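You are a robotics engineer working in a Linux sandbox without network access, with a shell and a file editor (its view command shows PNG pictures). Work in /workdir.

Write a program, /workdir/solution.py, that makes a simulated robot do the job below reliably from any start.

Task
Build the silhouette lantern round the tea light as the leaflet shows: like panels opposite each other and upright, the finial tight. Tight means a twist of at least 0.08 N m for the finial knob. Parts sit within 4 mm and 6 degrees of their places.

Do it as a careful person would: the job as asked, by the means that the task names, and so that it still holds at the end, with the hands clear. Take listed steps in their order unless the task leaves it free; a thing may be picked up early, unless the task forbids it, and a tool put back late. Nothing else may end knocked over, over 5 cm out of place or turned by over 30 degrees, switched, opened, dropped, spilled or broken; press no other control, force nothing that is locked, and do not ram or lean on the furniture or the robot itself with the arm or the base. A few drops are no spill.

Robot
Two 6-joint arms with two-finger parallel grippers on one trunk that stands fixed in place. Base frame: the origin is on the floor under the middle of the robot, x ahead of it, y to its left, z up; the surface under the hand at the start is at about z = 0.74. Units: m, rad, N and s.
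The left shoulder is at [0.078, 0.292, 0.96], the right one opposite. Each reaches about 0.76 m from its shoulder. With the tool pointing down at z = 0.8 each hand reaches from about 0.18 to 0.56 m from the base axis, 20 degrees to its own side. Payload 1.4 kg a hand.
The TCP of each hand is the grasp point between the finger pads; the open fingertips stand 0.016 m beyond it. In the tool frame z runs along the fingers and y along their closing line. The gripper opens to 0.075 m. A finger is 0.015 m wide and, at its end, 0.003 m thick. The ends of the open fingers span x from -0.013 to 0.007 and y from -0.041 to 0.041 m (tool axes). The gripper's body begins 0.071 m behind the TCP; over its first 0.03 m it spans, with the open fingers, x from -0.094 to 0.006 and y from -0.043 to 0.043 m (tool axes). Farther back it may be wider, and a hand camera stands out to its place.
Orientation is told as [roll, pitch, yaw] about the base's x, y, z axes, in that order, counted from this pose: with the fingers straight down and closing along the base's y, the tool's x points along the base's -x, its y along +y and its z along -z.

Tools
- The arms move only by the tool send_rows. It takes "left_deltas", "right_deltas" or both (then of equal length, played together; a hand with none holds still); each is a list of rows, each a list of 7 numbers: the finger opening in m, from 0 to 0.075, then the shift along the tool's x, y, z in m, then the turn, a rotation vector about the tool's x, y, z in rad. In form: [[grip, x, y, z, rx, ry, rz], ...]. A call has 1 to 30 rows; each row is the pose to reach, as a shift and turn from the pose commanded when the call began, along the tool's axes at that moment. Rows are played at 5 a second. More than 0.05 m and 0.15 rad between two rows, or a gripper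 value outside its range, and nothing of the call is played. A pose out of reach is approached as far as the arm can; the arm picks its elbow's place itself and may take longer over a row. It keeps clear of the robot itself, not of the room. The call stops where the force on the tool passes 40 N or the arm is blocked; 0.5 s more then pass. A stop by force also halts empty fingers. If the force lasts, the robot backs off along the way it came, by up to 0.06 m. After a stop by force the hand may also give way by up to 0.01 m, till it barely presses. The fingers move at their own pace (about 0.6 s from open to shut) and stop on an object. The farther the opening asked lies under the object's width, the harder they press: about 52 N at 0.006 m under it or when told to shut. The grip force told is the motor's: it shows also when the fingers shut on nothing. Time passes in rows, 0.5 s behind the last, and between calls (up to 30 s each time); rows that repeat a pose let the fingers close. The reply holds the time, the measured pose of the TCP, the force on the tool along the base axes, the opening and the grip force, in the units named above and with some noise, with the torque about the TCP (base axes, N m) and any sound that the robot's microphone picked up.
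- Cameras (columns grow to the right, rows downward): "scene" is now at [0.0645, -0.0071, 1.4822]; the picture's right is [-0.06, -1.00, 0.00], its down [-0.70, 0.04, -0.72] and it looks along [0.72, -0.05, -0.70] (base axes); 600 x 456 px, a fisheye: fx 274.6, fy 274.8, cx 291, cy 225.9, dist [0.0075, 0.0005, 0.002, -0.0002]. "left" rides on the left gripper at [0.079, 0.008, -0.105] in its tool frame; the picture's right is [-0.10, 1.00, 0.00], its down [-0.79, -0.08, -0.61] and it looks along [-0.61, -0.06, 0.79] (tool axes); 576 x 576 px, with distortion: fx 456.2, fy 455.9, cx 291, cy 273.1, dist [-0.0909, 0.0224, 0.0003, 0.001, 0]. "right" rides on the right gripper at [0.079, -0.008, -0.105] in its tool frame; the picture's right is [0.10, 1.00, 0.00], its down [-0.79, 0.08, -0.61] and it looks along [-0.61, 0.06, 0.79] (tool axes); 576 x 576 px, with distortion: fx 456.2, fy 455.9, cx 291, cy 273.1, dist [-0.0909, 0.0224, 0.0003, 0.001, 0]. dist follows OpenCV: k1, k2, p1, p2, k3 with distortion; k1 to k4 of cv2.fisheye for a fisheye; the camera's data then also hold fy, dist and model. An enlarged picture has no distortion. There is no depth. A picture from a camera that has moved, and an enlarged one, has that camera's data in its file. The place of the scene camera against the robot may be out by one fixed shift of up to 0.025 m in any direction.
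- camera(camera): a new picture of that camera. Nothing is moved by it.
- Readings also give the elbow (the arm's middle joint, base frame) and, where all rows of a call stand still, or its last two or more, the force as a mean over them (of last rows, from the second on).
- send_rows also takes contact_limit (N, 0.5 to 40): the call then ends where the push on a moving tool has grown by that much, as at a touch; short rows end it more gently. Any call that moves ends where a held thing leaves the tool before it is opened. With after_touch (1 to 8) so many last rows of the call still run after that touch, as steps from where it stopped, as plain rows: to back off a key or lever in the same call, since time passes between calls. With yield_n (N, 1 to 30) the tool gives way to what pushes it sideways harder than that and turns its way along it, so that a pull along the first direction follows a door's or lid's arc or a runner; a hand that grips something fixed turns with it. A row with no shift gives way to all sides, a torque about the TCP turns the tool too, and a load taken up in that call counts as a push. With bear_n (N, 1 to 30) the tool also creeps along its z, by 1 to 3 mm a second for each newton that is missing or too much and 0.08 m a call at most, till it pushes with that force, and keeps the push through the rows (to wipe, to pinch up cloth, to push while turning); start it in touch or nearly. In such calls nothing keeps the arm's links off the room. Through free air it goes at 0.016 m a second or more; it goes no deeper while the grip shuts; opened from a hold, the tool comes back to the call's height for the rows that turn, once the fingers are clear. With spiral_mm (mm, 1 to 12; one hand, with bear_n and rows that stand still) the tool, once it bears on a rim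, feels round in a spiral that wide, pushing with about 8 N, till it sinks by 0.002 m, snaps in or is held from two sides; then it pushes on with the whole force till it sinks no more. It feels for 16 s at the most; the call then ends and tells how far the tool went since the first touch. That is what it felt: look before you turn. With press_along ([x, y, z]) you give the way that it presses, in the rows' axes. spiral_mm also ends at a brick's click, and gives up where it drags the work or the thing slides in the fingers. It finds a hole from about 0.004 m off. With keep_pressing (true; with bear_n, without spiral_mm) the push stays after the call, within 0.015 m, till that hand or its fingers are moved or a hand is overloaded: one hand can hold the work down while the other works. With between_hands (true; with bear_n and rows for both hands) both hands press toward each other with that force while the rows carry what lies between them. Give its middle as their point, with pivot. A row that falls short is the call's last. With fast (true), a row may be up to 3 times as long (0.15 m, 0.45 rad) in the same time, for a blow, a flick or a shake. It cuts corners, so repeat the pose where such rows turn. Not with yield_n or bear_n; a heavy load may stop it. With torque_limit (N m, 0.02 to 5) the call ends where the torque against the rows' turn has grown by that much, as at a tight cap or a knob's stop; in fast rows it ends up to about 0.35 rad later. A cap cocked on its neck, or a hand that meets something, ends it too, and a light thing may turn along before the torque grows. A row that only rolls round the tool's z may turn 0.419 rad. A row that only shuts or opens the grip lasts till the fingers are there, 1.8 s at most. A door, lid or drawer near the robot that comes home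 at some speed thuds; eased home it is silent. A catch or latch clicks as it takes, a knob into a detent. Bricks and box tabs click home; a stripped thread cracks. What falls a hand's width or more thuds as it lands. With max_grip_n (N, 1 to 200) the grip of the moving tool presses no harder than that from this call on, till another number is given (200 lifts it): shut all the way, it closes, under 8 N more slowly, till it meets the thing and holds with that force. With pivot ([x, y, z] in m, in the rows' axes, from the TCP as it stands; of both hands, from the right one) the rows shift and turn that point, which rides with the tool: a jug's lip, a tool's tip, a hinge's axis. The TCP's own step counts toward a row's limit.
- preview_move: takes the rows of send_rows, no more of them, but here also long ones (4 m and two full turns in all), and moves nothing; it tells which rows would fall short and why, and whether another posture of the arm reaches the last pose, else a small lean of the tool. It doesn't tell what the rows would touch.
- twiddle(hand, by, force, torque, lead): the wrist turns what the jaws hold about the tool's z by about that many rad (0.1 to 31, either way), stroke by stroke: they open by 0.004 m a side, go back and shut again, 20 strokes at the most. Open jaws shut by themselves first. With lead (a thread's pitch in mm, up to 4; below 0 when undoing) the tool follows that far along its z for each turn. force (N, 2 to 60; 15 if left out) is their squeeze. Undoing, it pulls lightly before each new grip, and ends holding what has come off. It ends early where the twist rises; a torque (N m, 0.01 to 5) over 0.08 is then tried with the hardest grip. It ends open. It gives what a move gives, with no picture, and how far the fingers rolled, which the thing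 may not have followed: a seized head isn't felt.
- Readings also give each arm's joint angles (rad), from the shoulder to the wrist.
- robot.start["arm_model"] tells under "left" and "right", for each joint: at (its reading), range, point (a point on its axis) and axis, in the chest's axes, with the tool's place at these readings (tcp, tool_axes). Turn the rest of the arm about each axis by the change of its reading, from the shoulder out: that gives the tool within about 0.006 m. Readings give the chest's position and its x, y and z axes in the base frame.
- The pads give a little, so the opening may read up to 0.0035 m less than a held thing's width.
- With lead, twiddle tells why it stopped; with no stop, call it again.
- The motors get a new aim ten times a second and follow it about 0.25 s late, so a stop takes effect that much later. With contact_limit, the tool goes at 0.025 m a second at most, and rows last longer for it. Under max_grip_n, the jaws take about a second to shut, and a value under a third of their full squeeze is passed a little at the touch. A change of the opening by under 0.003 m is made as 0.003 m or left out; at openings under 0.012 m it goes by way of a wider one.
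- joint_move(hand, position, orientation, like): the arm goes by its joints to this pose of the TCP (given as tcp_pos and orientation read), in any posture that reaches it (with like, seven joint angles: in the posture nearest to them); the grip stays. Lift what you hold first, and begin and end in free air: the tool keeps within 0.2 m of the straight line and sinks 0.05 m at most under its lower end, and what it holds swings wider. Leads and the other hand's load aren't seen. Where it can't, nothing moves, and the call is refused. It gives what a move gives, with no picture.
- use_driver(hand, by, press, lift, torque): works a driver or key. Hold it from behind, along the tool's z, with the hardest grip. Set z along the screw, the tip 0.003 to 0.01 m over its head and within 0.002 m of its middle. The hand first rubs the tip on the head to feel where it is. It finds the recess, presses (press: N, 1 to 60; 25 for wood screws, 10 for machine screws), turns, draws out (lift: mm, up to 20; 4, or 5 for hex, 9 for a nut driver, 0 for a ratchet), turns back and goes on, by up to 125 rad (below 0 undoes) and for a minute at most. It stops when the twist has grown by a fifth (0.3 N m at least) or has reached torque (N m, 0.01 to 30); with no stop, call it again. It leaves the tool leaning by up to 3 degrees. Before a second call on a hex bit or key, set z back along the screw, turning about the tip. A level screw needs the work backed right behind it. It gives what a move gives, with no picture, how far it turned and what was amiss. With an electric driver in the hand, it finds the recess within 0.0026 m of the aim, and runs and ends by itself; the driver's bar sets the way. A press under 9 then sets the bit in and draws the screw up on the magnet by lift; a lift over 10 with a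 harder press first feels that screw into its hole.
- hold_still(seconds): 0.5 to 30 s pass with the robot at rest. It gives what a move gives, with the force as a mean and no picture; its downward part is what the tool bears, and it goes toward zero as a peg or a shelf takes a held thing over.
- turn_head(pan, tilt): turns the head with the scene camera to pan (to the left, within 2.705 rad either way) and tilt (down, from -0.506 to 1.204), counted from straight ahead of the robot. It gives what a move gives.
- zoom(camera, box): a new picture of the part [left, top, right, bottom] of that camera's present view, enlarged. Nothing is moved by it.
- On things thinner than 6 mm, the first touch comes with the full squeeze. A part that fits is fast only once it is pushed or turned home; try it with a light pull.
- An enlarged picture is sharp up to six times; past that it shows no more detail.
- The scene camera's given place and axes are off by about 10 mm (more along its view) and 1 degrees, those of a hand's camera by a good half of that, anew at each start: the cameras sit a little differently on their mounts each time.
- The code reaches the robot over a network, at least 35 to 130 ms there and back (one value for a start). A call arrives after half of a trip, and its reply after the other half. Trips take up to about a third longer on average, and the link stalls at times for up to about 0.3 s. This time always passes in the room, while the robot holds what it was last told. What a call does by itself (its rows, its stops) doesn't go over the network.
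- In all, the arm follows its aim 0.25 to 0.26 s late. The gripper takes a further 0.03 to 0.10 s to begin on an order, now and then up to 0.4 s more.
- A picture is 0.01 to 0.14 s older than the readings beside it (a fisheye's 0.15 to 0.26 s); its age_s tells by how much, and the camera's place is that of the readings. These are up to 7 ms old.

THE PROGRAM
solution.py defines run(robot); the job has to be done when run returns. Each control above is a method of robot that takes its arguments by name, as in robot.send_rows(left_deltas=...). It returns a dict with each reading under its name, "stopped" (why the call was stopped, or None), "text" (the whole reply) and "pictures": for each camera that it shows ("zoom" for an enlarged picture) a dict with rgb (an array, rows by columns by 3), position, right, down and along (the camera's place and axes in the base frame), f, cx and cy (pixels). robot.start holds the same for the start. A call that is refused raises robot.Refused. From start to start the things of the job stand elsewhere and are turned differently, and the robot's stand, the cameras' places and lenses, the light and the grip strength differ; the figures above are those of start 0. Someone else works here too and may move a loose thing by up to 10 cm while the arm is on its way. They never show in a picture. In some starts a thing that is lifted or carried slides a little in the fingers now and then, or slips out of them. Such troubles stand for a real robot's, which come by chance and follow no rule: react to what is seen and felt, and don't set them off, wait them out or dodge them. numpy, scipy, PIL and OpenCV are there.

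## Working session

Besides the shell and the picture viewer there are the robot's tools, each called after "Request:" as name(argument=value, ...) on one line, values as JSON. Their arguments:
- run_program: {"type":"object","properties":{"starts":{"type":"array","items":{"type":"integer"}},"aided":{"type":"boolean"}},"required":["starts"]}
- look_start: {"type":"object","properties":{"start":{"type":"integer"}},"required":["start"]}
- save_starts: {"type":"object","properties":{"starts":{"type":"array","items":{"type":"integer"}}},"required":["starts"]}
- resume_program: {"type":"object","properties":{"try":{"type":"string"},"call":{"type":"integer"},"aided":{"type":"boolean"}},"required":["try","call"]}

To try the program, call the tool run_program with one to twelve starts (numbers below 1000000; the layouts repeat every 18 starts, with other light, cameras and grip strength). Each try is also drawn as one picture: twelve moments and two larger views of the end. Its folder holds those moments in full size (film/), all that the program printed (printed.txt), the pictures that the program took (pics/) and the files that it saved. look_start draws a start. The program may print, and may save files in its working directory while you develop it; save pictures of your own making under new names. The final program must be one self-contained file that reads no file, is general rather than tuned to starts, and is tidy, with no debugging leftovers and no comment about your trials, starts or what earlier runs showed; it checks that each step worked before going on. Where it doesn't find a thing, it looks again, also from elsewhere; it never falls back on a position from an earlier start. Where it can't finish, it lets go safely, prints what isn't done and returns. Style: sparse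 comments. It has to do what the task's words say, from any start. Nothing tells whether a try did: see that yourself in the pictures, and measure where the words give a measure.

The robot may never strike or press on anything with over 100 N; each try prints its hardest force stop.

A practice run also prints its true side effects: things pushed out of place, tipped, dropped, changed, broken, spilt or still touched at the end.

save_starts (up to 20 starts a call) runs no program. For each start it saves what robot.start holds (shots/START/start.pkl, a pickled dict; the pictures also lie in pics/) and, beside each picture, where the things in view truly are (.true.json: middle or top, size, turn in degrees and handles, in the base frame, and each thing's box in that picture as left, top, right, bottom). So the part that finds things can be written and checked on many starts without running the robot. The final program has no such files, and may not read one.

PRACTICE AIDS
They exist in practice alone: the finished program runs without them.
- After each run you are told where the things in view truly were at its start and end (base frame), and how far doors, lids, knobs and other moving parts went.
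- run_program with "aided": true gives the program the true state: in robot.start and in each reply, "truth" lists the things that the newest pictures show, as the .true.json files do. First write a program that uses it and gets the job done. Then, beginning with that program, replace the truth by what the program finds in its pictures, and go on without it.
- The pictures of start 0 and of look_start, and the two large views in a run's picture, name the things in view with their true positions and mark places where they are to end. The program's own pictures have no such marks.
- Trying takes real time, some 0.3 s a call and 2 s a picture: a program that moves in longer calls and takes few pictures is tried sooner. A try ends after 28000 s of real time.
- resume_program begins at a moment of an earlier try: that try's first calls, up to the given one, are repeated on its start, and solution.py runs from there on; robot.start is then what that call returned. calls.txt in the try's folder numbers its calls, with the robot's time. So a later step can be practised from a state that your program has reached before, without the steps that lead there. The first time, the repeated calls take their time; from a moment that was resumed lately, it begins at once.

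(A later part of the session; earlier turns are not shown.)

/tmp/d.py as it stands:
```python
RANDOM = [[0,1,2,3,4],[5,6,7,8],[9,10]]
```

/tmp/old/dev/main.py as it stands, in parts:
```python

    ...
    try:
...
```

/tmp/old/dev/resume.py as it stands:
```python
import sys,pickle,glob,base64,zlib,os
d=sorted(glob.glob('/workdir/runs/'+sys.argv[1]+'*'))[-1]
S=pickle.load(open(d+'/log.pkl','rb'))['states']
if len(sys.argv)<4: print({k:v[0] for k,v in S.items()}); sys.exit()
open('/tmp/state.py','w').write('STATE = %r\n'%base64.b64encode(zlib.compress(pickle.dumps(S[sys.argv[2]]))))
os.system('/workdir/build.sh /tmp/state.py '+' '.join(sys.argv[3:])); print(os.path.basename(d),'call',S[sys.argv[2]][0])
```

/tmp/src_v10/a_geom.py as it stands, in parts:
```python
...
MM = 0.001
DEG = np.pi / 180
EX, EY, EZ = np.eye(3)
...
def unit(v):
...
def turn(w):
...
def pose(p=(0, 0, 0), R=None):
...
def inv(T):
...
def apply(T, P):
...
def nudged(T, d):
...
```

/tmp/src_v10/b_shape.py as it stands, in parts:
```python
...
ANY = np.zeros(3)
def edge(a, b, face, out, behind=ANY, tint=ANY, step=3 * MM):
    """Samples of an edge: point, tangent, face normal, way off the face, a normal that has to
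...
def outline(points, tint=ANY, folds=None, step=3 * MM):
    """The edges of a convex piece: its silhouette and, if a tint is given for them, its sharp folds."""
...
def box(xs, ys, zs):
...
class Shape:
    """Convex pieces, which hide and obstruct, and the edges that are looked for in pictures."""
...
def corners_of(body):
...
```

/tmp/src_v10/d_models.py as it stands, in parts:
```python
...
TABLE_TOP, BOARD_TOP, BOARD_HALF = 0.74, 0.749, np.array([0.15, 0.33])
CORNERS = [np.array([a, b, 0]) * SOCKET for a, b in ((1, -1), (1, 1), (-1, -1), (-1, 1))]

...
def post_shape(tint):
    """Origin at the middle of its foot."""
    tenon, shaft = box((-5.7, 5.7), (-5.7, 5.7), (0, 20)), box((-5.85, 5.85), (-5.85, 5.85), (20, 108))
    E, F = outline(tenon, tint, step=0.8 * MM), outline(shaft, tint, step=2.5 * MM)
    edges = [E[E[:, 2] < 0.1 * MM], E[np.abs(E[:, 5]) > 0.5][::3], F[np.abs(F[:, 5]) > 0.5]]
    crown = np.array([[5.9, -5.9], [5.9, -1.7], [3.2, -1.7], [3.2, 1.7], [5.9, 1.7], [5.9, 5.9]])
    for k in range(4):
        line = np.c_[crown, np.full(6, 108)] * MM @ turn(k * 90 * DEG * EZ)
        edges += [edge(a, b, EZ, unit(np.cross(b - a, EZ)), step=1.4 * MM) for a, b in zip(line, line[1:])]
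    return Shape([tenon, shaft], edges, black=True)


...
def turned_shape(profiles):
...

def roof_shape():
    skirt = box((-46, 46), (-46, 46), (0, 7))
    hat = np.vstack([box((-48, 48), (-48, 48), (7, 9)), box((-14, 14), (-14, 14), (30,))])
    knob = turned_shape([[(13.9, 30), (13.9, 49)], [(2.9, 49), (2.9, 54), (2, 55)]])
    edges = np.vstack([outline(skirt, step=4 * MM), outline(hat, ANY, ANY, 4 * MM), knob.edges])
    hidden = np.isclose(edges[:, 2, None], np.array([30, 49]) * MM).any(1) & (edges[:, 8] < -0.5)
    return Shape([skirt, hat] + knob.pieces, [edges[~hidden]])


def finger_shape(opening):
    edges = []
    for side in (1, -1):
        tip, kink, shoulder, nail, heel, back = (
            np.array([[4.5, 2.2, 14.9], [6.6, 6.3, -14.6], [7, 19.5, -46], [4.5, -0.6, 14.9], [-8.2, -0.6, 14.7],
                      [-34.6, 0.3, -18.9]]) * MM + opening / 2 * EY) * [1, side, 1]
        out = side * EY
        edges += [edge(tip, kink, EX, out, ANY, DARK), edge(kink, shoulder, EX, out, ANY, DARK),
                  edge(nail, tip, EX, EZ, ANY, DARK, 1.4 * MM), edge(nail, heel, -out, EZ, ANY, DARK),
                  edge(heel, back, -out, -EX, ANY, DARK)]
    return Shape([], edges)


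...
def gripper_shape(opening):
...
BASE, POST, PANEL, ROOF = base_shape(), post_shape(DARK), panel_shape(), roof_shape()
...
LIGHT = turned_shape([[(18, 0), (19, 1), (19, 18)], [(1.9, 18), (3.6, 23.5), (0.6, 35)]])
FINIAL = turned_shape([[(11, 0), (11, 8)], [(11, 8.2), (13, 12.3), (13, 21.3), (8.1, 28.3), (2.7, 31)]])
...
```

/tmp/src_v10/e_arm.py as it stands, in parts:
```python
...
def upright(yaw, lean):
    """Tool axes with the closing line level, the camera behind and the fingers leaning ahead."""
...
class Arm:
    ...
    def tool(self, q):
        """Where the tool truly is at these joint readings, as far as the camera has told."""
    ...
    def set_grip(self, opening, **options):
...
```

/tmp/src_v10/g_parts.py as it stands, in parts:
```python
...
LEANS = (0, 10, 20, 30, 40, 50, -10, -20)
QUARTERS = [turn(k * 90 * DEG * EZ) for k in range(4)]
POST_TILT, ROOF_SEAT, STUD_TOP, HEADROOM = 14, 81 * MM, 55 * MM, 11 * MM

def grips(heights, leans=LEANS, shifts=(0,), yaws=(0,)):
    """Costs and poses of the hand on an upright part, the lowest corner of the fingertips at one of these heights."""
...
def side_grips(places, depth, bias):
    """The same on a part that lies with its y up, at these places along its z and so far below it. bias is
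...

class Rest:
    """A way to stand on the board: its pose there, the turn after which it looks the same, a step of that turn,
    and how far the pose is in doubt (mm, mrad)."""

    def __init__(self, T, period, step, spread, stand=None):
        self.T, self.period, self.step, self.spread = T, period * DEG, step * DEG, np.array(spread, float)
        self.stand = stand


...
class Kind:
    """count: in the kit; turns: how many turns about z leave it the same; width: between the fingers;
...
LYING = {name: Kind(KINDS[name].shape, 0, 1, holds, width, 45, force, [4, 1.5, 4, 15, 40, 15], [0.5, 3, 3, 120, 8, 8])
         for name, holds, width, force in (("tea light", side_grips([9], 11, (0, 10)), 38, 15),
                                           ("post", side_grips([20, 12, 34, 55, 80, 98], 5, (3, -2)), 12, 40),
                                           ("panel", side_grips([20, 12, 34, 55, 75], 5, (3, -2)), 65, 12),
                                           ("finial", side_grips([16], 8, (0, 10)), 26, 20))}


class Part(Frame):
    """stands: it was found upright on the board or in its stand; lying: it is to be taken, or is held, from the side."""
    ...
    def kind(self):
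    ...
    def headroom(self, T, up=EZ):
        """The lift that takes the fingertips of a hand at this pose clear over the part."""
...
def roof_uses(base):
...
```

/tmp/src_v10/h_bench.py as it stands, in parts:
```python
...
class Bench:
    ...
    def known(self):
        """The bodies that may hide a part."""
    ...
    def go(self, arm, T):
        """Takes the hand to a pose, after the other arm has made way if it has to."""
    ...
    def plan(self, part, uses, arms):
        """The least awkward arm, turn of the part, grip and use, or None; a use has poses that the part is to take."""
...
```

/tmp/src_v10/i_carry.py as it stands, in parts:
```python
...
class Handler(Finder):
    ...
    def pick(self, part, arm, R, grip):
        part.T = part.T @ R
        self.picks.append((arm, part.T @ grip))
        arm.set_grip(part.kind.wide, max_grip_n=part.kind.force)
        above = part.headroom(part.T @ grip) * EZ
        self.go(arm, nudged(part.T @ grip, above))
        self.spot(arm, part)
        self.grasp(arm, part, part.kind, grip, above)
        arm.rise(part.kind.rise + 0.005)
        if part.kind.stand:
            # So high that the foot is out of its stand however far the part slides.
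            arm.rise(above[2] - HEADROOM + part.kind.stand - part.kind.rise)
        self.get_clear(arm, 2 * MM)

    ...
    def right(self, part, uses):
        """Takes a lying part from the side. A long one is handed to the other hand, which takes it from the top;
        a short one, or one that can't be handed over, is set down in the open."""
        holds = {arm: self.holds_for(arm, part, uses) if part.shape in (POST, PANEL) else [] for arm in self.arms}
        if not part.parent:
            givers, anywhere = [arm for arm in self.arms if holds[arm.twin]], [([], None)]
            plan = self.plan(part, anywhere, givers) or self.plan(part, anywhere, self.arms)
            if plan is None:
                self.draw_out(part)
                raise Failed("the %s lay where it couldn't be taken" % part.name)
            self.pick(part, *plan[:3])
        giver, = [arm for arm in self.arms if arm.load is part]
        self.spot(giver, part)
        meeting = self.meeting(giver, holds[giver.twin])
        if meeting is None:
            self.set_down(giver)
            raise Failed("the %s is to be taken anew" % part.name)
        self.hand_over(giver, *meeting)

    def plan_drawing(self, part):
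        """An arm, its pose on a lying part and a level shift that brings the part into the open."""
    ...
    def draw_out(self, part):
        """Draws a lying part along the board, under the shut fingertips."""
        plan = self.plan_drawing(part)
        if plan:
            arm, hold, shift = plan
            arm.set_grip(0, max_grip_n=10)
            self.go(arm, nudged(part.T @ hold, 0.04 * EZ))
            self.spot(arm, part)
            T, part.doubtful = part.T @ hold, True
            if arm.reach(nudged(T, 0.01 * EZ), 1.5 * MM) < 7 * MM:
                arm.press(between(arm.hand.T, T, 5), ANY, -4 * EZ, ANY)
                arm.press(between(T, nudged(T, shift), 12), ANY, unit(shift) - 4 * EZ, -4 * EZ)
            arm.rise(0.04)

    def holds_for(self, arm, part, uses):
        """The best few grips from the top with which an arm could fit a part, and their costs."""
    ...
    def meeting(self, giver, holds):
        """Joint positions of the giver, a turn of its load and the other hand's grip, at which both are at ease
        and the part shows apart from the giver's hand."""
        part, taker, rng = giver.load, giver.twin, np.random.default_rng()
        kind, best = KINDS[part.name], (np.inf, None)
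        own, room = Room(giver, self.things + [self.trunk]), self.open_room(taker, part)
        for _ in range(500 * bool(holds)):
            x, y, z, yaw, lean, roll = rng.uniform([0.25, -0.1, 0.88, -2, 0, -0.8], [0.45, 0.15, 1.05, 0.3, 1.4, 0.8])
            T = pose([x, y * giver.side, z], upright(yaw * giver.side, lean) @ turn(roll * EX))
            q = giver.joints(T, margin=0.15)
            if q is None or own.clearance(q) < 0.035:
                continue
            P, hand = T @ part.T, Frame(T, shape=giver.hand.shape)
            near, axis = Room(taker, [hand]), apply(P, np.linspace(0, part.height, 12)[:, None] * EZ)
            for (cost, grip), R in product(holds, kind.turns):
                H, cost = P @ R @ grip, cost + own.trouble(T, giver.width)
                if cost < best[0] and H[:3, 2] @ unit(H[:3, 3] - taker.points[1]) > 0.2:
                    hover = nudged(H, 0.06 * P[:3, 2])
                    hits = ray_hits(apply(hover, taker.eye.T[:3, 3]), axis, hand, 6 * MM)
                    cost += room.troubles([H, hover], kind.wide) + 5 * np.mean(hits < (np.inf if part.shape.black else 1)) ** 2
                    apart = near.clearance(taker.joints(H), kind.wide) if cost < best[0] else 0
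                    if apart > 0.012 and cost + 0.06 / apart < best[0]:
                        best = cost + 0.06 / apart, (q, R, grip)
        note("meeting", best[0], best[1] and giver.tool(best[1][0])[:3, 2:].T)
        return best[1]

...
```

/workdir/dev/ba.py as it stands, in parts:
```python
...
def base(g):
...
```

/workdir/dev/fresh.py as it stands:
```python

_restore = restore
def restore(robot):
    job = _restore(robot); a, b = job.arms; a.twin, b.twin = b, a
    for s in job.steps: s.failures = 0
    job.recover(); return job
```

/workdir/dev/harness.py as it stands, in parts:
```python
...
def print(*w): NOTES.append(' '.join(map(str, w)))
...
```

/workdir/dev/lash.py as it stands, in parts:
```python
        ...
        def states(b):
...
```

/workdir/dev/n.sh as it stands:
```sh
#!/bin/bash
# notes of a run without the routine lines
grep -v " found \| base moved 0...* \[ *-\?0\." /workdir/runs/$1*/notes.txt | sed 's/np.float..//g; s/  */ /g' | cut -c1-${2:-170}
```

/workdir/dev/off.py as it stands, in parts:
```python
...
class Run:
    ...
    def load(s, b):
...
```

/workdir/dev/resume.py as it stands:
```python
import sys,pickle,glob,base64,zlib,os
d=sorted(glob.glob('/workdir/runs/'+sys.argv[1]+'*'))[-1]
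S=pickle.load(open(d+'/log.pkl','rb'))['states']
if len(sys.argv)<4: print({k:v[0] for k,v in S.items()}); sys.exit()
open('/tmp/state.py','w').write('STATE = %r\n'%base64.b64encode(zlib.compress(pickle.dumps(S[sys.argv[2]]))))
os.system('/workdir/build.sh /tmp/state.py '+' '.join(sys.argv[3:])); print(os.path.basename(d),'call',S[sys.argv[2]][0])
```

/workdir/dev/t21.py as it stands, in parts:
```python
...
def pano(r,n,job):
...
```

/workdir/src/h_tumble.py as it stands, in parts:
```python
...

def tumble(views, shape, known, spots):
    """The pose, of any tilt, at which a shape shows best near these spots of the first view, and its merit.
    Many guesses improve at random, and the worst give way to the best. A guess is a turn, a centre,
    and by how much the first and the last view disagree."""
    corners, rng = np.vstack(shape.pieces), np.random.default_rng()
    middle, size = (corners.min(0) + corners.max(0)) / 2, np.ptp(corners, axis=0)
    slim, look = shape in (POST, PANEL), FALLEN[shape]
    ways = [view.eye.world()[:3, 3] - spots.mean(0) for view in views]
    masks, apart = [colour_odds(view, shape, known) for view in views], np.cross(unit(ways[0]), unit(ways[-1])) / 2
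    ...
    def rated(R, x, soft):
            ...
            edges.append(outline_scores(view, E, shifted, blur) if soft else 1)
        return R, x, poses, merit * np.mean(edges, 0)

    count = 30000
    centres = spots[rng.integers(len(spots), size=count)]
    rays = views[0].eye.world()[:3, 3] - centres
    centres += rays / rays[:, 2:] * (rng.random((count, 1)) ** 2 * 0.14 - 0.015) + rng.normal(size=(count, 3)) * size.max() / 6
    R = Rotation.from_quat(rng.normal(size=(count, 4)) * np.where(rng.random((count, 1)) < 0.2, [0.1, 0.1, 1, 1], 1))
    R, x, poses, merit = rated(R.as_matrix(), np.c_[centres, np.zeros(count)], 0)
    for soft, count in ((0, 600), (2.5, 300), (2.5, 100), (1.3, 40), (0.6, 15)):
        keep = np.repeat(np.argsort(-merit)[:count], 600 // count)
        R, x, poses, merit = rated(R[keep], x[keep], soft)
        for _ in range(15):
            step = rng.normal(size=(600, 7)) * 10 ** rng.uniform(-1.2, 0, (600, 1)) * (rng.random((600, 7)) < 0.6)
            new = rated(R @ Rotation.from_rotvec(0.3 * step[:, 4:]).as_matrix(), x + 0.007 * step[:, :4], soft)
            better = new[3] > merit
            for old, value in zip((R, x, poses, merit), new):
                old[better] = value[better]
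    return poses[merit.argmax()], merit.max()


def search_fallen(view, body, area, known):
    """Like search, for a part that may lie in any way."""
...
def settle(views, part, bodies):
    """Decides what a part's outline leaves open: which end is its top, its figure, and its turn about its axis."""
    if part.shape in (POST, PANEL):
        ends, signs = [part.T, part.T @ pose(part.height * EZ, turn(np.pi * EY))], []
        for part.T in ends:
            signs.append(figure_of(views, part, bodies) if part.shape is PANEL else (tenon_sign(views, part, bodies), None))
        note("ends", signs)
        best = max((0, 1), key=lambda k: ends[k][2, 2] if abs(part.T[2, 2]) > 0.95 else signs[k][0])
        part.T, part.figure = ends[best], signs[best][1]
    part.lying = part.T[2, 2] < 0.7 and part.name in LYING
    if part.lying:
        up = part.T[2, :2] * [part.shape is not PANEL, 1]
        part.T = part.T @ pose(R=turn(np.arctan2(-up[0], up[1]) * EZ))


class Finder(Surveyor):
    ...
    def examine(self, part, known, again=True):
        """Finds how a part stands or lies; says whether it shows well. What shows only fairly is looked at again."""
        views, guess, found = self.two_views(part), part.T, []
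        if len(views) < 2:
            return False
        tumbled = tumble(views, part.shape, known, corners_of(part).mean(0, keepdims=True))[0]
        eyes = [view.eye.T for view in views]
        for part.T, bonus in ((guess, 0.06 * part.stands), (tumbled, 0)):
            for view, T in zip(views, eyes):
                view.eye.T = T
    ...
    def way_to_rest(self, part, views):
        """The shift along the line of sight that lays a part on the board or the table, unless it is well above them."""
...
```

View /tmp/a.png

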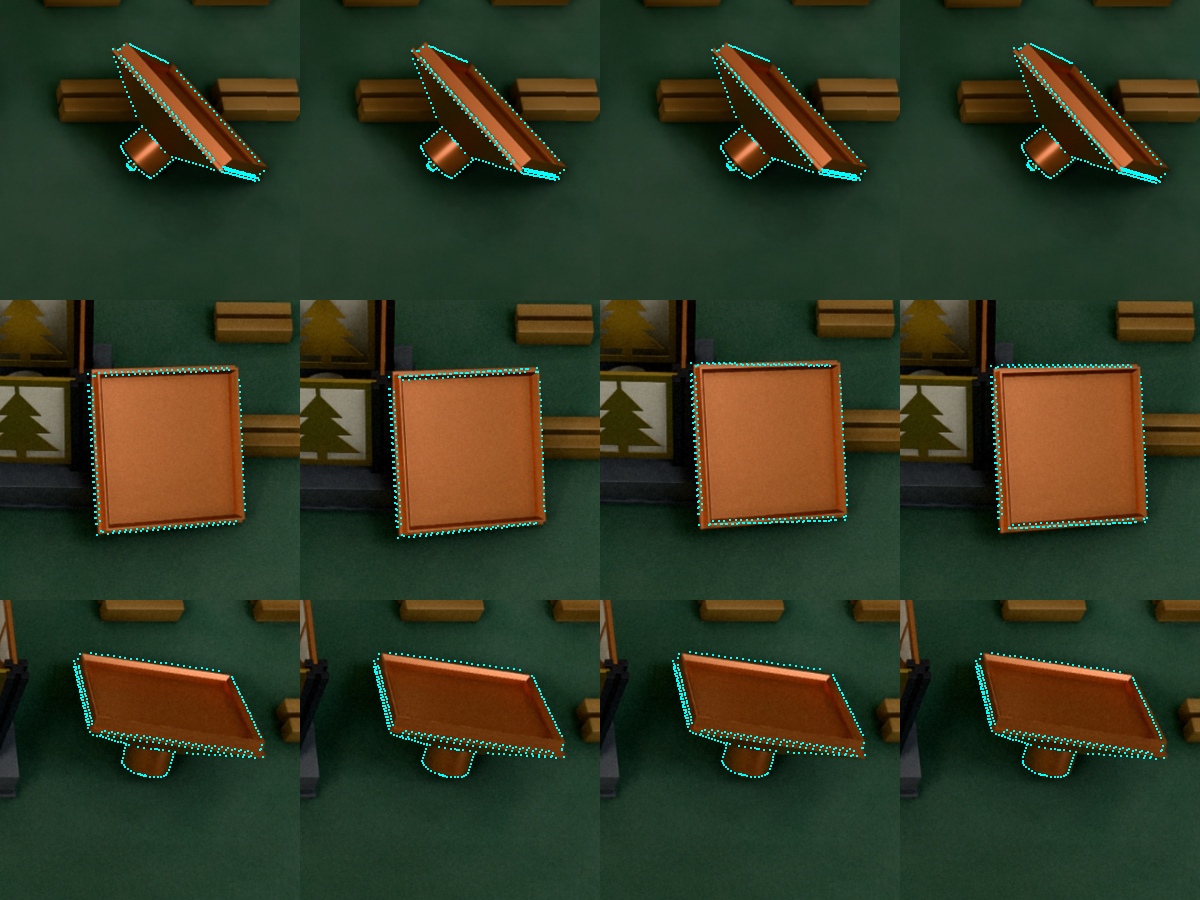

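```bash
cd /workdir && export OMP_NUM_THREADS=1 PYTHONPATH=/workdir; KIND=roof python3 dev/t14.py :8 040_start92 | cut -c1-120; cat > /tmp/e.py <<'E'
from dev.ed import *
p='src/d_models.py'
cut(p,'def roof_shape():','def finger_shape','''def roof_shape():
    skirt = box((-46, 46), (-46, 46), (0, 7))
    hat = np.vstack([box((-48, 48), (-48, 48), (7, 9)), box((-14, 14), (-14, 14), (30,))])
    knob = turned_shape([[(13.9, 30), (13.9, 49)], [(2.9, 49), (2.9, 54), (2, 55)]])
    edges = np.vstack([outline(skirt, step=4 * MM), outline(hat, ANY, ANY, 4 * MM), knob.edges])
    hidden = np.isclose(edges[:, 2, None], np.array([30, 49]) * MM).any(1) & (edges[:, 8] < -0.5)
    wall = np.r_[box((44.7, 46), (-46, 46), (0,)), box((42.5, 46), (-46, 46), (3, 7))]
    underside = [edge(*box((x,), (-x, x), (z,)) @ R, side * EX @ R, EZ, EZ, step=4 * MM)
                 for x, z, side in ((42.5, 3, -1), (42.5, 6.9, -1), (46, 0, 1)) for R in QUARTERS]
    return Shape([wall @ R for R in QUARTERS] + [hat] + knob.pieces, [edges[~hidden], *underside])


''')
sub(p,'''CORNERS = [''','''QUARTERS = [turn(k * 90 * DEG * EZ) for k in range(4)]
CORNERS = [''')
sub(p,'''    for k in range(4):
        line = np.c_[crown, np.full(6, 108)] * MM @ turn(k * 90 * DEG * EZ)
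''','''    for R in QUARTERS:
        line = np.c_[crown, np.full(6, 108)] * MM @ R
''')
sub('src/g_parts.py','''QUARTERS = [turn(k * 90 * DEG * EZ) for k in range(4)]
''','')
E
python3 /tmp/e.py; echo; KIND=roof python3 dev/t14.py :8 040_start92 | cut -c1-120; python3 dev/t22.py 3
```

```text
92 f285 True [np.float64(0.62), np.float64(0.26)] mid [-25.6 -75.6  -9.8] axis [ 3.5  3.5 -8.7] | old roof [ (0.62),  (0
92 f289 True [np.float64(0.61), np.float64(0.79)] mid [-21.6 -74.4  -9.1] axis [ 4.7  3.7 -8. ] | old roof [ (0.61),  (0
92 f293 True [np.float64(0.61), np.float64(0.43)] mid [-22.  -74.7  -9.1] axis [ 4.7  3.7 -8. ] | old roof [ (0.61),  (0
92 f297 True [np.float64(0.45), np.float64(0.8)] mid [-18.9 -78.6  -9.1] axis [ 4.8  3.6 -8. ] | old roof [ (0.45),  (0.
92 f301 True [np.float64(0.48), np.float64(0.22)] mid [-19.4 -73.2  -9.1] axis [ 4.6  3.8 -8. ] | old roof [ (0.48),  (0
92 f306 True [np.float64(0.5), np.float64(0.7)] mid [-20.9 -78.7  -9.1] axis [ 4.8  3.6 -8. ] | old roof [ (0.5),  (0.28
92 f311 True [np.float64(0.56), np.float64(0.35)] mid [-20.1 -78.4  -9.1] axis [ 4.8  3.6 -8. ] | old roof [ (0.56),  (0
92 f315 False [np.float64(0.15), np.float64(0.35)] mid [ -25.8 -101.6  -17.2] axis [ 2.8 -4.6 -8.4] | old roof [ (0.15),

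92 f285 True [np.float64(0.51), np.float64(0.33)] mid [-27.7 -80.9   4. ] axis [ 5.6  3.8 -7.4] | old roof [ (0.62),  (0
92 f289 True [np.float64(0.45), np.float64(0.84)] mid [-27.8 -79.1   0.2] axis [ 4.7  3.7 -8. ] | old roof [ (0.61),  (0
92 f293 True [np.float64(0.53), np.float64(0.91)] mid [-28.5 -78.7   0.2] axis [ 4.7  3.8 -8. ] | old roof [ (0.61),  (0
92 f297 True [np.float64(0.4), np.float64(0.86)] mid [-26.3 -79.9   0.2] axis [ 4.7  3.7 -8. ] | old roof [ (0.45),  (0.
92 f301 False [np.float64(0.38), np.float64(0.22)] mid [-22.7 -82.4  -2.6] axis [ 6.   3.3 -7.3] | old roof [ (0.48),  (
92 f306 True [np.float64(0.44), np.float64(0.22)] mid [-28.3 -80.3   0.2] axis [ 4.8  3.8 -7.9] | old roof [ (0.5),  (0.
92 f311 False [np.float64(0.51), np.float64(0.19)] mid [-26.1 -81.4  -7.8] axis [ 4.5  3.1 -8.3] | old roof [ (0.56),  (
92 f315 True [np.float64(0.12), np.float64(0.81)] mid [-26.  -83.5   0.2] axis [ 4.8  3.6 -8. ] | old roof [ (0.15),  (0
100 True 0.49 [ -39. -183.   -3.] [-41.  64. -66.] low -5 5s
100 True 0.54 [ -41. -182.   -1.] [-39.  64. -66.] low -1 5s
100 True 0.53 [ -38. -184.   -6.] [-40.  64. -66.] low -6 4s
t92 True 0.59 [-21. -83.  -9.] [ 43.  30. -85.] low -9 5s
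t92 True 0.61 [-24. -82.  -7.] [ 55.  34. -77.] low -7 4s
t92 True 0.62 [-23. -81.  -5.] [ 58.  34. -74.] low -7 4s
t97 True 0.54 [ -28. -135.    3.] [-53.   9. -84.] low 2 5s
t97 True 0.53 [ -24. -139.   -4.] [-53.   7. -85.] low -5 4s
t97 True 0.48 [ -36. -131.   15.] [-53.   9. -84.] low 15 4s
```

```bash
cd /workdir && export OMP_NUM_THREADS=1 PYTHONPATH=/workdir; cat > /tmp/e.py <<'E'
from dev.ed import *
p='src/h_tumble.py'
sub(p,'def tumble(views, shape, known, spots):','def tumble(views, shape, known, spots, guess=None):')
sub(p,'''    R, x, poses, merit = rated(R.as_matrix(), np.c_[centres, np.zeros(count)], 0)
    for soft, count in ((0, 600), (2.5, 300), (2.5, 100), (1.3, 40), (0.6, 15)):
        keep = np.repeat(np.argsort(-merit)[:count], 600 // count)
        R, x, poses, merit = rated(R[keep], x[keep], soft)
''','''    R, x, poses, merit = rated(R.as_matrix(), np.c_[centres, np.zeros(count)], 0)
    for soft, count in ((0, 600), (2.5, 300), (2.5, 100), (1.3, 40), (0.6, 15)):
        keep = np.repeat(np.argsort(-merit)[:count], 600 // count)
        R, x = R[keep], x[keep]
        if guess is not None and count > 100:
            R[-60:], x[-60:] = guess[:3, :3], [*apply(guess, middle), 0]
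        R, x, poses, merit = rated(R, x, soft)
''')
sub(p,'corners_of(part).mean(0, keepdims=True))[0]','corners_of(part).mean(0, keepdims=True), guess)[0]')
E
python3 /tmp/e.py; KIND=roof python3 dev/t14.py :12 040_start92 | sed 's/np.float64//g' | cut -c1-100
```

```text
92 f285 True [(0.51), (0.82)] mid [-23.2 -83.2   0.2] axis [ 4.8  3.6 -8. ] | old roof [ (0.62),  (0
92 f289 True [(0.45), (0.9)] mid [-28.5 -78.8   0.2] axis [ 4.7  3.8 -8. ] | old roof [ (0.61),  (0.
92 f293 True [(0.53), (0.91)] mid [-28.5 -78.7   0.2] axis [ 4.7  3.8 -8. ] | old roof [ (0.61),  (0
92 f297 True [(0.4), (0.86)] mid [-26.3 -79.9   0.2] axis [ 4.7  3.7 -8. ] | old roof [ (0.45),  (0.
92 f301 True [(0.38), (0.86)] mid [-26.2 -79.3   0.2] axis [ 4.7  3.8 -8. ] | old roof [ (0.48),  (0
92 f306 True [(0.44), (0.69)] mid [-32.  -76.4   0.2] axis [ 4.7  3.8 -7.9] | old roof [ (0.5),  (0.
92 f311 True [(0.51), (0.85)] mid [-28.  -80.1   0.2] axis [ 4.7  3.7 -8. ] | old roof [ (0.56),  (0
92 f315 True [(0.12), (0.75)] mid [-26.9 -84.9   0.2] axis [ 4.8  3.4 -8.1] | old roof [ (0.15),  (0
92 f336 False [(0.09), (0.16)] mid [ 53.2 152.   -2.5] axis [-3.4  0.3 -9.4] | old roof [ (0.1),  (0
92 f342 False [(0.1), (0.2)] mid [ 65.7 274.4  -8.2] axis [-0.7  4.2 -9.1] | old roof [ (0.12),  (0.
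92 f356 True [(0.1), (0.82)] mid [-25.1 -83.2   0.2] axis [ 4.8  3.5 -8.1] | old roof [ (0.12),  (0.
92 f360 True [(0.4), (0.9)] mid [-28.5 -79.1   0.2] axis [ 4.7  3.8 -8. ] | old roof [ (0.47),  (0.4
```

```bash
cd /workdir && export OMP_NUM_THREADS=1 PYTHONPATH=/workdir; cat > /tmp/e.py <<'E'
from dev.ed import *
p='src/g_parts.py'
sub(p,'''class Rest:
''','''def rim_grips():
    """The same on the roof's rim, one finger flat on its slope and the other inside its skirt."""
    axes = turn(-126 * DEG * EX) @ turn(np.pi * EZ)
    return [(0.02 * abs(x) + cost, pose(np.array([x, 46.3, 4.5]) * MM, axes) @ grip)
            for x in (0, 22, -22) for cost, grip in grips([-10], (0, 15, 30, 45, -15, -30), yaws=(0, 180))]


class Rest:
''')
sub(p,'''("finial", side_grips([16], 8, (0, 10)), 26, 20))}
''','''("finial", side_grips([16], 8, (0, 10)), 26, 20))}
LYING["roof"] = Kind(ROOF, 0, 4, rim_grips(), 11, 45, 45, [4, 4, 4, 20, 20, 20], [2, 3, 3, 60, 20, 20])
''')
p='src/h_tumble.py'
sub(p,'''    part.lying = part.T[2, 2] < 0.7 and part.name in LYING
    if part.lying:
''','''    part.lying = part.T[2, 2] < (0.2 if part.shape is ROOF else 0.7)
    if part.lying and part.shape is not ROOF:
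''')
p='src/i_carry.py'
sub(p,'''        self.picks.append((arm, part.T @ grip))
        arm.set_grip(part.kind.wide, max_grip_n=part.kind.force)
        above = part.headroom(part.T @ grip) * EZ
        self.go(arm, nudged(part.T @ grip, above))
''','''        T = part.T @ grip
        up = unit(EZ - T[2, 1] * T[:3, 1])
        above = part.headroom(T, up) * up
        self.picks.append((arm, T))
        arm.set_grip(part.kind.wide, max_grip_n=part.kind.force)
        self.go(arm, nudged(T, above))
''')
sub(p,'''        """Takes a lying part from the side. A long one is handed to the other hand, which takes it from the top;
        a short one, or one that can't be handed over, is set down in the open."""
        holds = {arm: self.holds_for(arm, part, uses) if part.shape in (POST, PANEL) else [] for arm in self.arms}
''','''        """Takes a lying part from the side. A large one is handed to the other hand, which takes it from the top;
        a small one, or one that can't be handed over, is set down in the open."""
        holds = {arm: [] if part.shape in (LIGHT, FINIAL) else self.holds_for(arm, part, uses) for arm in self.arms}
''')
sub(p,'''        plan = self.plan_drawing(part)
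        if plan:
''','''        plan = part.shape is not ROOF and self.plan_drawing(part)
        if plan:
''')
E
python3 /tmp/e.py; cat > dev/t23.py <<'E'
from dev.off import *
import dev.off as o, time
from dev.t21 import pano, CASES
np.set_printoptions(precision=2,suppress=True)
g=LYING['roof'].holds[0][1]; print('grip',g[:3,3]*1000,'fingers',g[:3,2],'closing',g[:3,1],'tip',apply(g,[0,0,.016])*1000)
for pat,n in CASES:
    r=Run(pat); job=r.load(r.states['9+'][1]); view=pano(r,n,job)
    part=Part('roof',np.eye(4),False,True); search_fallen(view,part,job.area,job.known())
    if pat.endswith('92'):
        R=Rotation.align_vectors([[4.7,3.75,-8]],[part.T[:3,2]])[0].as_matrix(); part.T=pose(R=R)@part.T; part.T[:3,3]+=job.base.T[:3,3]+np.array([-27,-80,0])*MM-corners_of(part).mean(0)
    part.T=nudged(part.T,job.way_to_rest(part,[view])); part.lying=True; job.things.append(part)
    uses=roof_uses(job.base.T); t=time.time()
    holds={a:job.holds_for(a,part,uses) for a in job.arms}; print(pat,[(a.name,[round(h[0],1) for h in holds[a]]) for a in job.arms],'%.0fs'%(time.time()-t))
    for arm in job.arms:
        t=time.time(); plan=job.plan(part,[([],None)],[arm])
        if plan is None: print('  ',arm.name,'no plan'); continue
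        _,R,grip,_=plan; T=part.T@R@grip; print('  ',arm.name,'at',(T[:3,3]-job.base.T[:3,3])*1000,'fingers',T[:3,2],'closing',T[:3,1],'%.0fs'%(time.time()-t))
        keep=part.T; part.T,part.parent,arm.load=inv(grip),arm.hand,part; arm.hand.shape=gripper_shape(10); arm.width=.01
        out=[]; o.note=lambda *w: out.append(w); t=time.time(); m=job.meeting(arm,holds[arm.twin])
        if m: H=arm.tool(m[0])@part.T@m[1]@m[2]; print('     meeting %.1f'%out[0][1],'giver',arm.tool(m[0])[:3,2],'taker',H[:3,2],H[:3,3],'%.0fs'%(time.time()-t))
        else: print('     no meeting')
        part.T,part.parent,arm.load=keep,None,None
E
python3 dev/t23.py
```

```text
grip [ 1.   51.15  0.97] fingers [ 0.   -0.81  0.59] closing [-0.    0.59  0.81] tip [ 1.   38.21 10.38]
040_start100 [('left', [np.float64(1.0), np.float64(1.1), 1.3, 1.3, 1.3, 1.3, 1.3, np.float64(1.3)]), ('right', [0.3, 0.3, 0.3, 0.3, 0.3, 0.3, np.float64(0.3), np.float64(0.3)])] 2s
   left no plan
   right at [ -51.64 -170.42   54.62] fingers [ 0.08 -0.07 -0.99] closing [-0.54  0.84 -0.1 ] 0s
     meeting 2.9 giver [ 0.35  0.65 -0.67] taker [ 0.48 -0.7  -0.53] [0.36 0.14 0.9 ] 22s
040_start92 [('left', [np.float64(0.2), 0.3, 0.3, 0.3, 0.3, np.float64(0.3), np.float64(0.4), np.float64(0.4)]), ('right', [np.float64(0.7), 0.7, 0.7, 0.7, 0.7, 0.7, 0.7, np.float64(1.2)])] 2s
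   left at [-75.66 -43.73  21.42] fingers [ 0.69 -0.49 -0.54] closing [ 0.23  0.85 -0.48] 0s
     no meeting
   right at [-67.04 -42.99  26.84] fingers [ 0.25 -0.53 -0.81] closing [-0.23 -0.85  0.48] 0s
     no meeting
040_start97 [('left', [np.float64(1.1), np.float64(1.2), 1.3, 1.3, 1.3, 1.3, 1.3, np.float64(1.3)]), ('right', [0.0, 0.0, 0.0, 0.0, 0.0, 0.0, 0.1, 0.1])] 2s
   left at [-50.65 -99.98  49.34] fingers [ 0.22 -0.57 -0.79] closing [ 0.92 -0.15  0.37] 0s
     meeting 1.4 giver [ 0.51 -0.59 -0.63] taker [ 0.11  0.99 -0.04] [0.47 0.05 0.96] 27s
   right at [ -55.81 -131.43   49.35] fingers [ 0.36 -0.09 -0.93] closing [-0.92  0.15 -0.37] 0s
     meeting 2.9 giver [ 0.63  0.73 -0.27] taker [ 0.74 -0.63 -0.24] [0.43 0.1  0.96] 21s
```

```bash
cd /workdir && export OMP_NUM_THREADS=1 PYTHONPATH=/workdir; cat > dev/t24.py <<'E'
# how often a meeting is found, per rim grip
from dev.off import *
import dev.off as o, time, multiprocessing as mp
np.set_printoptions(precision=2,suppress=True)
r=Run(sys.argv[1]); job=r.load(r.states['9+'][1]); uses=roof_uses(job.base.T)
part=Part('roof',np.eye(4),False,True); part.lying=True; job.things.append(part)
holds={a:job.holds_for(a,part,uses) for a in job.arms}
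def one(c):
    k,i=c; arm=job.arms[k]; grip=LYING['roof'].holds[i][1]
    part.T,part.parent,arm.load=inv(grip),arm.hand,part; arm.hand.shape=gripper_shape(10); arm.width=.01
    out=[]; o.note=lambda *w: out.append(w); t=time.time(); m=job.meeting(arm,holds[arm.twin]); arm.load=None
    return '%s %d x %3.0f lean %3.0f flip %d -> %.1f %.0fs'%(arm.name,i,grip[0,3]*1000,np.arcsin(grip[0,2])/DEG,grip[2,1]>0,out[0][1],time.time()-t)
with mp.Pool(2) as P:
    for s in P.imap(one,[(k,i) for k in (0,1) for i in (0,1,4,5,6,7,10,11)]): print(s,flush=True)
E
python3 dev/t24.py 040_start92
```

```text
left 0 x   1 lean   0 flip 1 -> 3.4 3s
left 1 x  -1 lean   0 flip 0 -> 2.3 25s
left 4 x   9 lean -30 flip 1 -> inf 3s
left 5 x  -9 lean  30 flip 0 -> 2.6 25s
left 6 x  12 lean -45 flip 1 -> inf 2s
left 7 x -12 lean  45 flip 0 -> 2.2 23s
left 10 x  -7 lean  30 flip 1 -> 2.4 4s
left 11 x   7 lean -30 flip 0 -> 2.0 29s
right 0 x   1 lean   0 flip 1 -> 1.9 28s
right 1 x  -1 lean   0 flip 0 -> inf 3s
right 4 x   9 lean -30 flip 1 -> 2.3 29s
right 5 x  -9 lean  30 flip 0 -> inf 3s
right 6 x  12 lean -45 flip 1 -> 2.3 28s
right 7 x -12 lean  45 flip 0 -> inf 3s
right 10 x  -7 lean  30 flip 1 -> 1.8 26s
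right 11 x   7 lean -30 flip 0 -> 3.1 3s
```

```bash
cd /workdir && export OMP_NUM_THREADS=1 PYTHONPATH=/workdir; cat > /tmp/e.py <<'E'
from dev.ed import *
p='src/i_carry.py'
sub(p,'''        for _ in range(500 * bool(holds)):
            x, y, z, yaw, lean, roll = rng.uniform([0.25, -0.1, 0.88, -2, 0, -0.8], [0.45, 0.15, 1.05, 0.3, 1.4, 0.8])
            T = pose([x, y * giver.side, z], upright(yaw * giver.side, lean) @ turn(roll * EX))
''','''        for k in range(1200 * bool(holds)):
            if k >= 500 and best[0] < 3:
                break
            x, y, z, yaw, lean, roll = rng.uniform([0.25, -0.1, 0.88, -2, 0, -0.8], [0.45, 0.15, 1.05, 0.3, 1.4, 0.8])
            spin = rng.uniform(-2, 2) * (k >= 500)
            T = pose([x, y * giver.side, z], upright(yaw * giver.side, lean) @ turn(roll * EX) @ turn(spin * EZ))
''')
E
python3 /tmp/e.py; grep -n "for k in range(1200" src/i_carry.py; python3 dev/t24.py 040_start92
```

```text
157:        for k in range(1200 * bool(holds)):
left 0 x   1 lean   0 flip 1 -> 2.3 2s
left 1 x  -1 lean   0 flip 0 -> 2.3 18s
left 4 x   9 lean -30 flip 1 -> 2.5 2s
left 5 x  -9 lean  30 flip 0 -> 2.6 18s
left 6 x  12 lean -45 flip 1 -> 2.9 2s
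left 7 x -12 lean  45 flip 0 -> 2.6 17s
left 10 x  -7 lean  30 flip 1 -> 2.2 3s
left 11 x   7 lean -30 flip 0 -> 2.1 23s
right 0 x   1 lean   0 flip 1 -> 1.9 26s
right 1 x  -1 lean   0 flip 0 -> 2.6 5s
right 4 x   9 lean -30 flip 1 -> 2.0 21s
right 5 x  -9 lean  30 flip 0 -> 2.8 7s
right 6 x  12 lean -45 flip 1 -> 2.3 21s
right 7 x -12 lean  45 flip 0 -> 2.0 3s
right 10 x  -7 lean  30 flip 1 -> 1.8 23s
right 11 x   7 lean -30 flip 0 -> 2.3 3s
```

```bash
cd /workdir && echo "STOP = 10" > /tmp/d.py && python3 dev/resume.py 040_start100 9+ dev/fresh.py /tmp/d.py dev/main.py; sed -n '568,572p' runs/040_start100/calls.txt | cut -c1-80
```

```text
2689 solution.py
040_start100 call 570
568 1081.3 s zoom
569 1081.4 s zoom
570 1081.4 s zoom
571 1087.9 s send_rows
572 1088.7 s joint_move
```

Request:
resume_program(try="040_start100", call=570)

```text
start 100: the program ran to its end; ended at 1226 s after 76 calls; force stops 0; side effects: none; picture: runs/043_start100/film.png
truly, at the start (base frame, m): battery tea light middle [0.339, 0.11, 0.766], turned -162.0 degrees; corner post middle [0.527, 0.198, 0.803], turned -90.0 degrees; corner post middle [0.527, 0.153, 0.803], turned -90.0 degrees; corner post middle [0.527, 0.108, 0.803], turned -90.0 degrees; corner post middle [0.527, 0.063, 0.803], turned -90.0 degrees; fir tree panel middle [0.555, -0.22, 0.792], turned -90.0 degrees; butterfly panel middle [0.555, -0.32, 0.792], turned -90.0 degrees; fir tree panel middle [0.465, -0.32, 0.792], turned -90.0 degrees; butterfly panel middle [0.465, -0.22, 0.792], turned -90.0 degrees; lantern roof middle [0.392, -0.297, 0.776], turned 95.0 degrees; finial knob middle [0.58, 0.245, 0.764], turned -133.0 degrees; pendant box middle [0.472, -0.76, 0.749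], turned -86.0 degrees
truly, at the end (base frame, m): corner post middle [0.508, -0.106, 0.809], turned 0.0 degrees; corner post middle [0.508, -0.034, 0.809], turned -90.0 degrees; corner post middle [0.436, -0.106, 0.809], turned 180.0 degrees; corner post middle [0.436, -0.034, 0.809], turned -90.0 degrees; fir tree panel middle [0.436, -0.07, 0.818], turned 90.0 degrees; butterfly panel middle [0.472, -0.106, 0.818], turned -180.0 degrees; lantern roof middle [0.473, -0.071, 0.883], turned 0.0 degrees; finial knob middle [0.58, 0.245, 0.764], turned -133.0 degrees
 644 f31 STOP
```

```bash
cd /workdir && dev/n.sh 043_start100 150 | sed 's/np.float64//g'
```

```text
 582 f0 base moved [0. 0. 0. 0. 0. 0.]
## checkpoint 9 call 582 t 1084.0
 593 f0 tumbled roof 0.55 [ 430.8 -247.1 772.1] -0.66
 599 f5 examined roof [(0.79), (0.8)] [ -29.6 -200.8 16.5] -0.67
 602 f6 spot roof 0.92 [-0.6 0.1 0.7 -4.1 -1.5 -2.2]
 605 f6 take right 0.0 [-0.2 1.4 0.3 -2.5 -0.7 2.5] 0.0087
 607 f7 spot roof 0.87 [ -0.3 0.1 0.2 -31.3 -8.3 6.6]
 607 f7 meeting 2.9 [[ 0.4 0.5 -0.8]
 [ 0.3 -0. 1. ]]
 610 f8 spot roof 0.88 [-0.1 -0.2 0.3 -5.6 -0.4 -1.1]
 613 f9 meet 0.71 [ 3.1 0.6 2.6 10.4 -7.4 1.5]
 615 f10 meet 0.71 [ 0.4 -0.3 -0.7 1.2 2.7 -1.4]
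 619 f10 take left -0.0 [ 0.7 -0.1 -0.9 -5.6 -2.5 -4.3] 0.0266
 626 f11 watch 32 0.58 0.91
 632 f19 line up [-2.2 1.1 -1.2] [-1.8 11.6 -0.6] 0.76
 635 f23 line up [ 0.11 -0.36 -0.33] [-0.3 3.5 -1.2] 0.74
 639 f27 roof round [ 1.2 -1.1 0.7 -1.1 0.7 1.2]
 644 f31 confirm roof 0.76 [ 1.2 -0.5 0.4 -0. 1.8 3.8]
 644 f31 STOP
calls 646 cpu 53 fits 31
```

View /workdir/runs/043_start100/film.png

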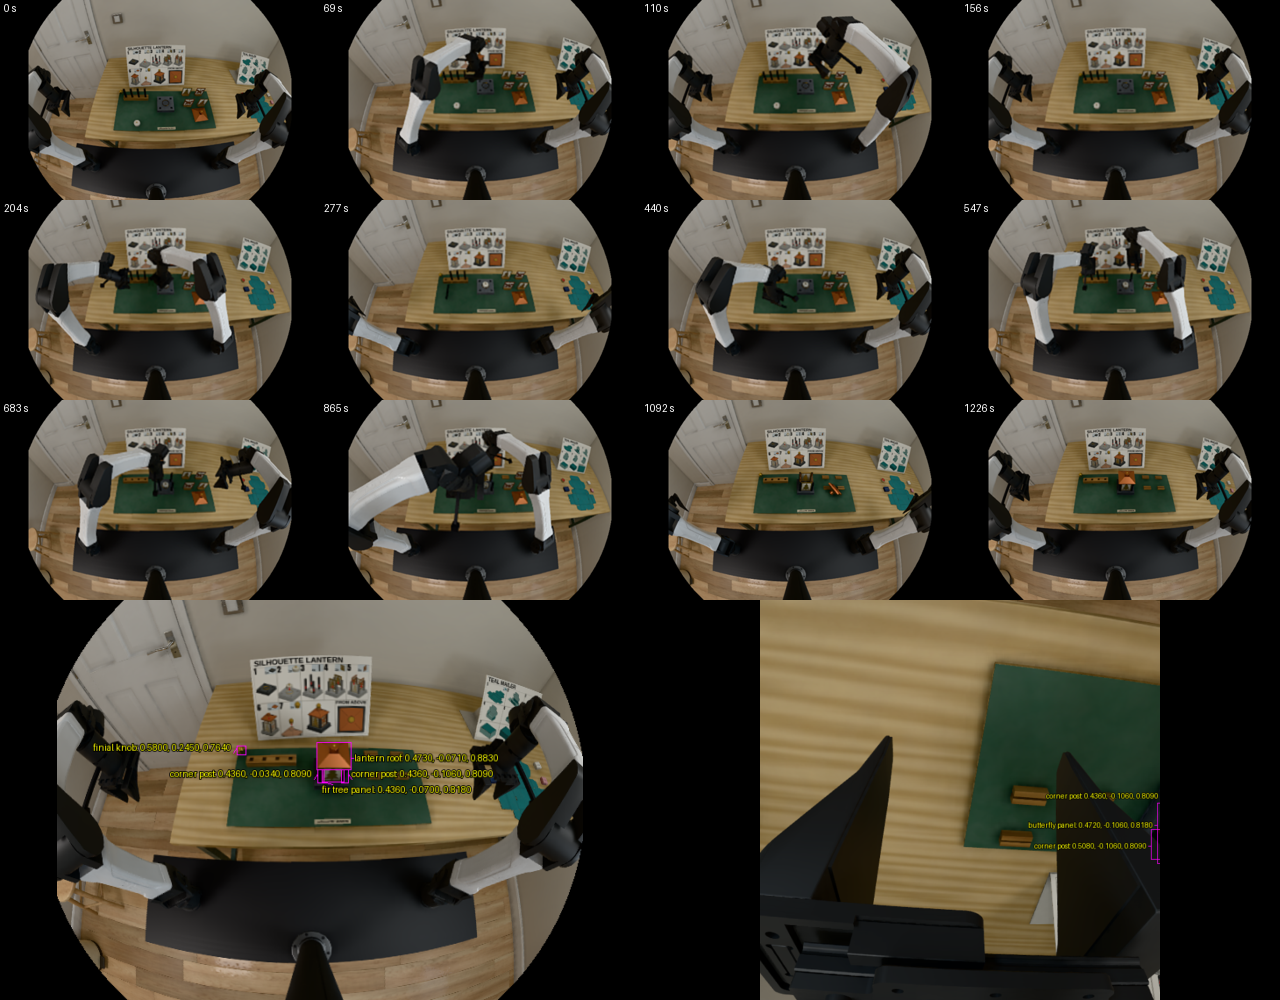

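```bash
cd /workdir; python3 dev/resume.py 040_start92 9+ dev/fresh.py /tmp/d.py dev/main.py
```

```text
2689 solution.py
040_start92 call 553
```

Request:
resume_program(try="040_start92", call=553)

```text
start 92: the program ran to its end; ended at 1189 s after 89 calls; force stops 0; side effects: none; picture: runs/044_start92/film.png
truly, at the start (base frame, m): battery tea light middle [0.358, 0.041, 0.766], turned -167.0 degrees; corner post middle [0.527, 0.297, 0.803], turned -90.0 degrees; corner post middle [0.527, 0.252, 0.803], turned -90.0 degrees; corner post middle [0.527, 0.207, 0.803], turned -90.0 degrees; corner post middle [0.527, 0.162, 0.803], turned -90.0 degrees; fir tree panel middle [0.555, -0.12, 0.792], turned -90.0 degrees; butterfly panel middle [0.555, -0.22, 0.792], turned -90.0 degrees; fir tree panel middle [0.465, -0.22, 0.792], turned -90.0 degrees; butterfly panel middle [0.465, -0.12, 0.792], turned -90.0 degrees; lantern roof middle [0.376, -0.211, 0.776], turned 66.0 degrees; finial knob middle [0.487, 0.244, 0.764], turned -68.0 degrees; pendant box middle [0.472, -0.66, 0.749], turned -86.0 degrees; wax tin middle [0.562, -0.66, 0.748], turned -90.0 degrees
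truly, at the end (base frame, m): corner post middle [0.507, -0.007, 0.809], turned -91.0 degrees; corner post middle [0.435, -0.006, 0.809], turned -90.0 degrees; corner post middle [0.436, 0.066, 0.809], turned 89.0 degrees; fir tree panel middle [0.435, 0.031, 0.818], turned -91.0 degrees; butterfly panel middle [0.47, -0.006, 0.818], turned 179.0 degrees; lantern roof middle [0.47, 0.03, 0.883], turned 89.0 degrees; finial knob middle [0.487, 0.244, 0.764], turned -68.0 degrees; pendant box middle [0.472, -0.66, 0.749], turned -86.0 degrees; wax tin middle [0.562, -0.66, 0.748], turned -90.0 degrees
 640 f26 STOP
```

```bash
cd /workdir && dev/n.sh 044_start92 150 | sed 's/np.float64//g'; python3 dev/resume.py 040_start97 9+ dev/fresh.py /tmp/d.py dev/main.py
```

```text
 565 f0 base moved [0. 0. 0. 0. 0. 0.]
## checkpoint 9 call 565 t 1030.6
 576 f0 tumbled roof 0.6 [455.2 -47.9 771.3] -0.75
 583 f4 examined roof [(0.55), (0.85)] [-39.2 -89.6 21.5] -0.8
 586 f5 spot roof 0.86 [ 4.2 2.6 0.3 -2.7 12.2 13.7]
 591 f5 take right 15.0 [-0.1 0.3 -0.7 1.2 3.3 -1.6] 0.0087
 595 f6 spot roof 0.89 [ -1.2 0.3 2.4 -55.5 7.7 4.3]
 595 f6 meeting 2.79 [[-0.3 0.9 -0.2]
 [ 0.3 0.1 1. ]]
 598 f7 spot roof 0.87 [ 0.2 -0.1 0. -2.5 -2. 2.2]
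 602 f8 meet 0.79 [ 3.3 2.6 9.6 21.5 4.6 -6.6]
 605 f9 meet 0.79 [-0.3 0.2 0.7 2.9 0.7 0.2]
 609 f9 take left -17.0 [-0.3 0.1 -0.9 -0.6 -1.8 6.4] 0.0267
 617 f10 watch 72 0.4 0.92
 626 f16 line up [-2.4 1.1 -1.3] [ 4.4 10.6 -0.5] 0.78
 631 f19 line up [ 0.4 -0.7 -0.93] [-1.4 0.9 0.4] 0.77
 635 f22 roof round [-0.7 0.1 0.8 -1.3 1.3 -2.7]
 640 f26 confirm roof 0.74 [-0.7 0.3 0.6 -0.6 1.4 -1.5]
 640 f26 STOP
calls 642 cpu 45 fits 26
2689 solution.py
040_start97 call 583
```

Request:
resume_program(try="040_start97", call=583)

```text
start 97: the program ran to its end; ended at 1171 s after 81 calls; force stops 0; side effects: none; picture: runs/045_start97/film.png
truly, at the start (base frame, m): battery tea light middle [0.552, 0.125, 0.763], turned 52.0 degrees; corner post middle [0.477, 0.147, 0.803], turned -90.0 degrees; corner post middle [0.477, 0.102, 0.803], turned -90.0 degrees; corner post middle [0.477, 0.057, 0.803], turned -90.0 degrees; corner post middle [0.477, 0.012, 0.803], turned -90.0 degrees; fir tree panel middle [0.505, -0.27, 0.792], turned -90.0 degrees; butterfly panel middle [0.505, -0.37, 0.792], turned -90.0 degrees; fir tree panel middle [0.415, -0.37, 0.792], turned -90.0 degrees; butterfly panel middle [0.415, -0.27, 0.792], turned -90.0 degrees; lantern roof middle [0.329, -0.265, 0.776], turned -5.0 degrees; finial knob middle [0.519, 0.198, 0.764], turned 64.0 degrees; lantern base middle [0.422, -0.12, 0.765], turned -90.0 degrees; green job board middle [0.392, -0.12, 0.756], turned -90.0 degrees; lantern leaflet middle [0.669, -0.212, 0.873], turned -91.0 degrees
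truly, at the end (base frame, m): battery tea light middle [0.422, -0.118, 0.792], turned -27.0 degrees; corner post middle [0.457, -0.155, 0.809], turned -91.0 degrees; corner post middle [0.385, -0.154, 0.809], turned 179.0 degrees; corner post middle [0.386, -0.083, 0.809], turned -91.0 degrees; fir tree panel middle [0.385, -0.118, 0.818], turned 89.0 degrees; butterfly panel middle [0.42, -0.154, 0.818], turned 179.0 degrees; lantern roof middle [0.42, -0.118, 0.883], turned 0.0 degrees; finial knob middle [0.519, 0.198, 0.764], turned 64.0 degrees; lantern base middle [0.421, -0.119, 0.765], turned -91.0 degrees; green job board middle [0.392, -0.12, 0.756], turned -90.0 degrees
 662 f31 STOP
```

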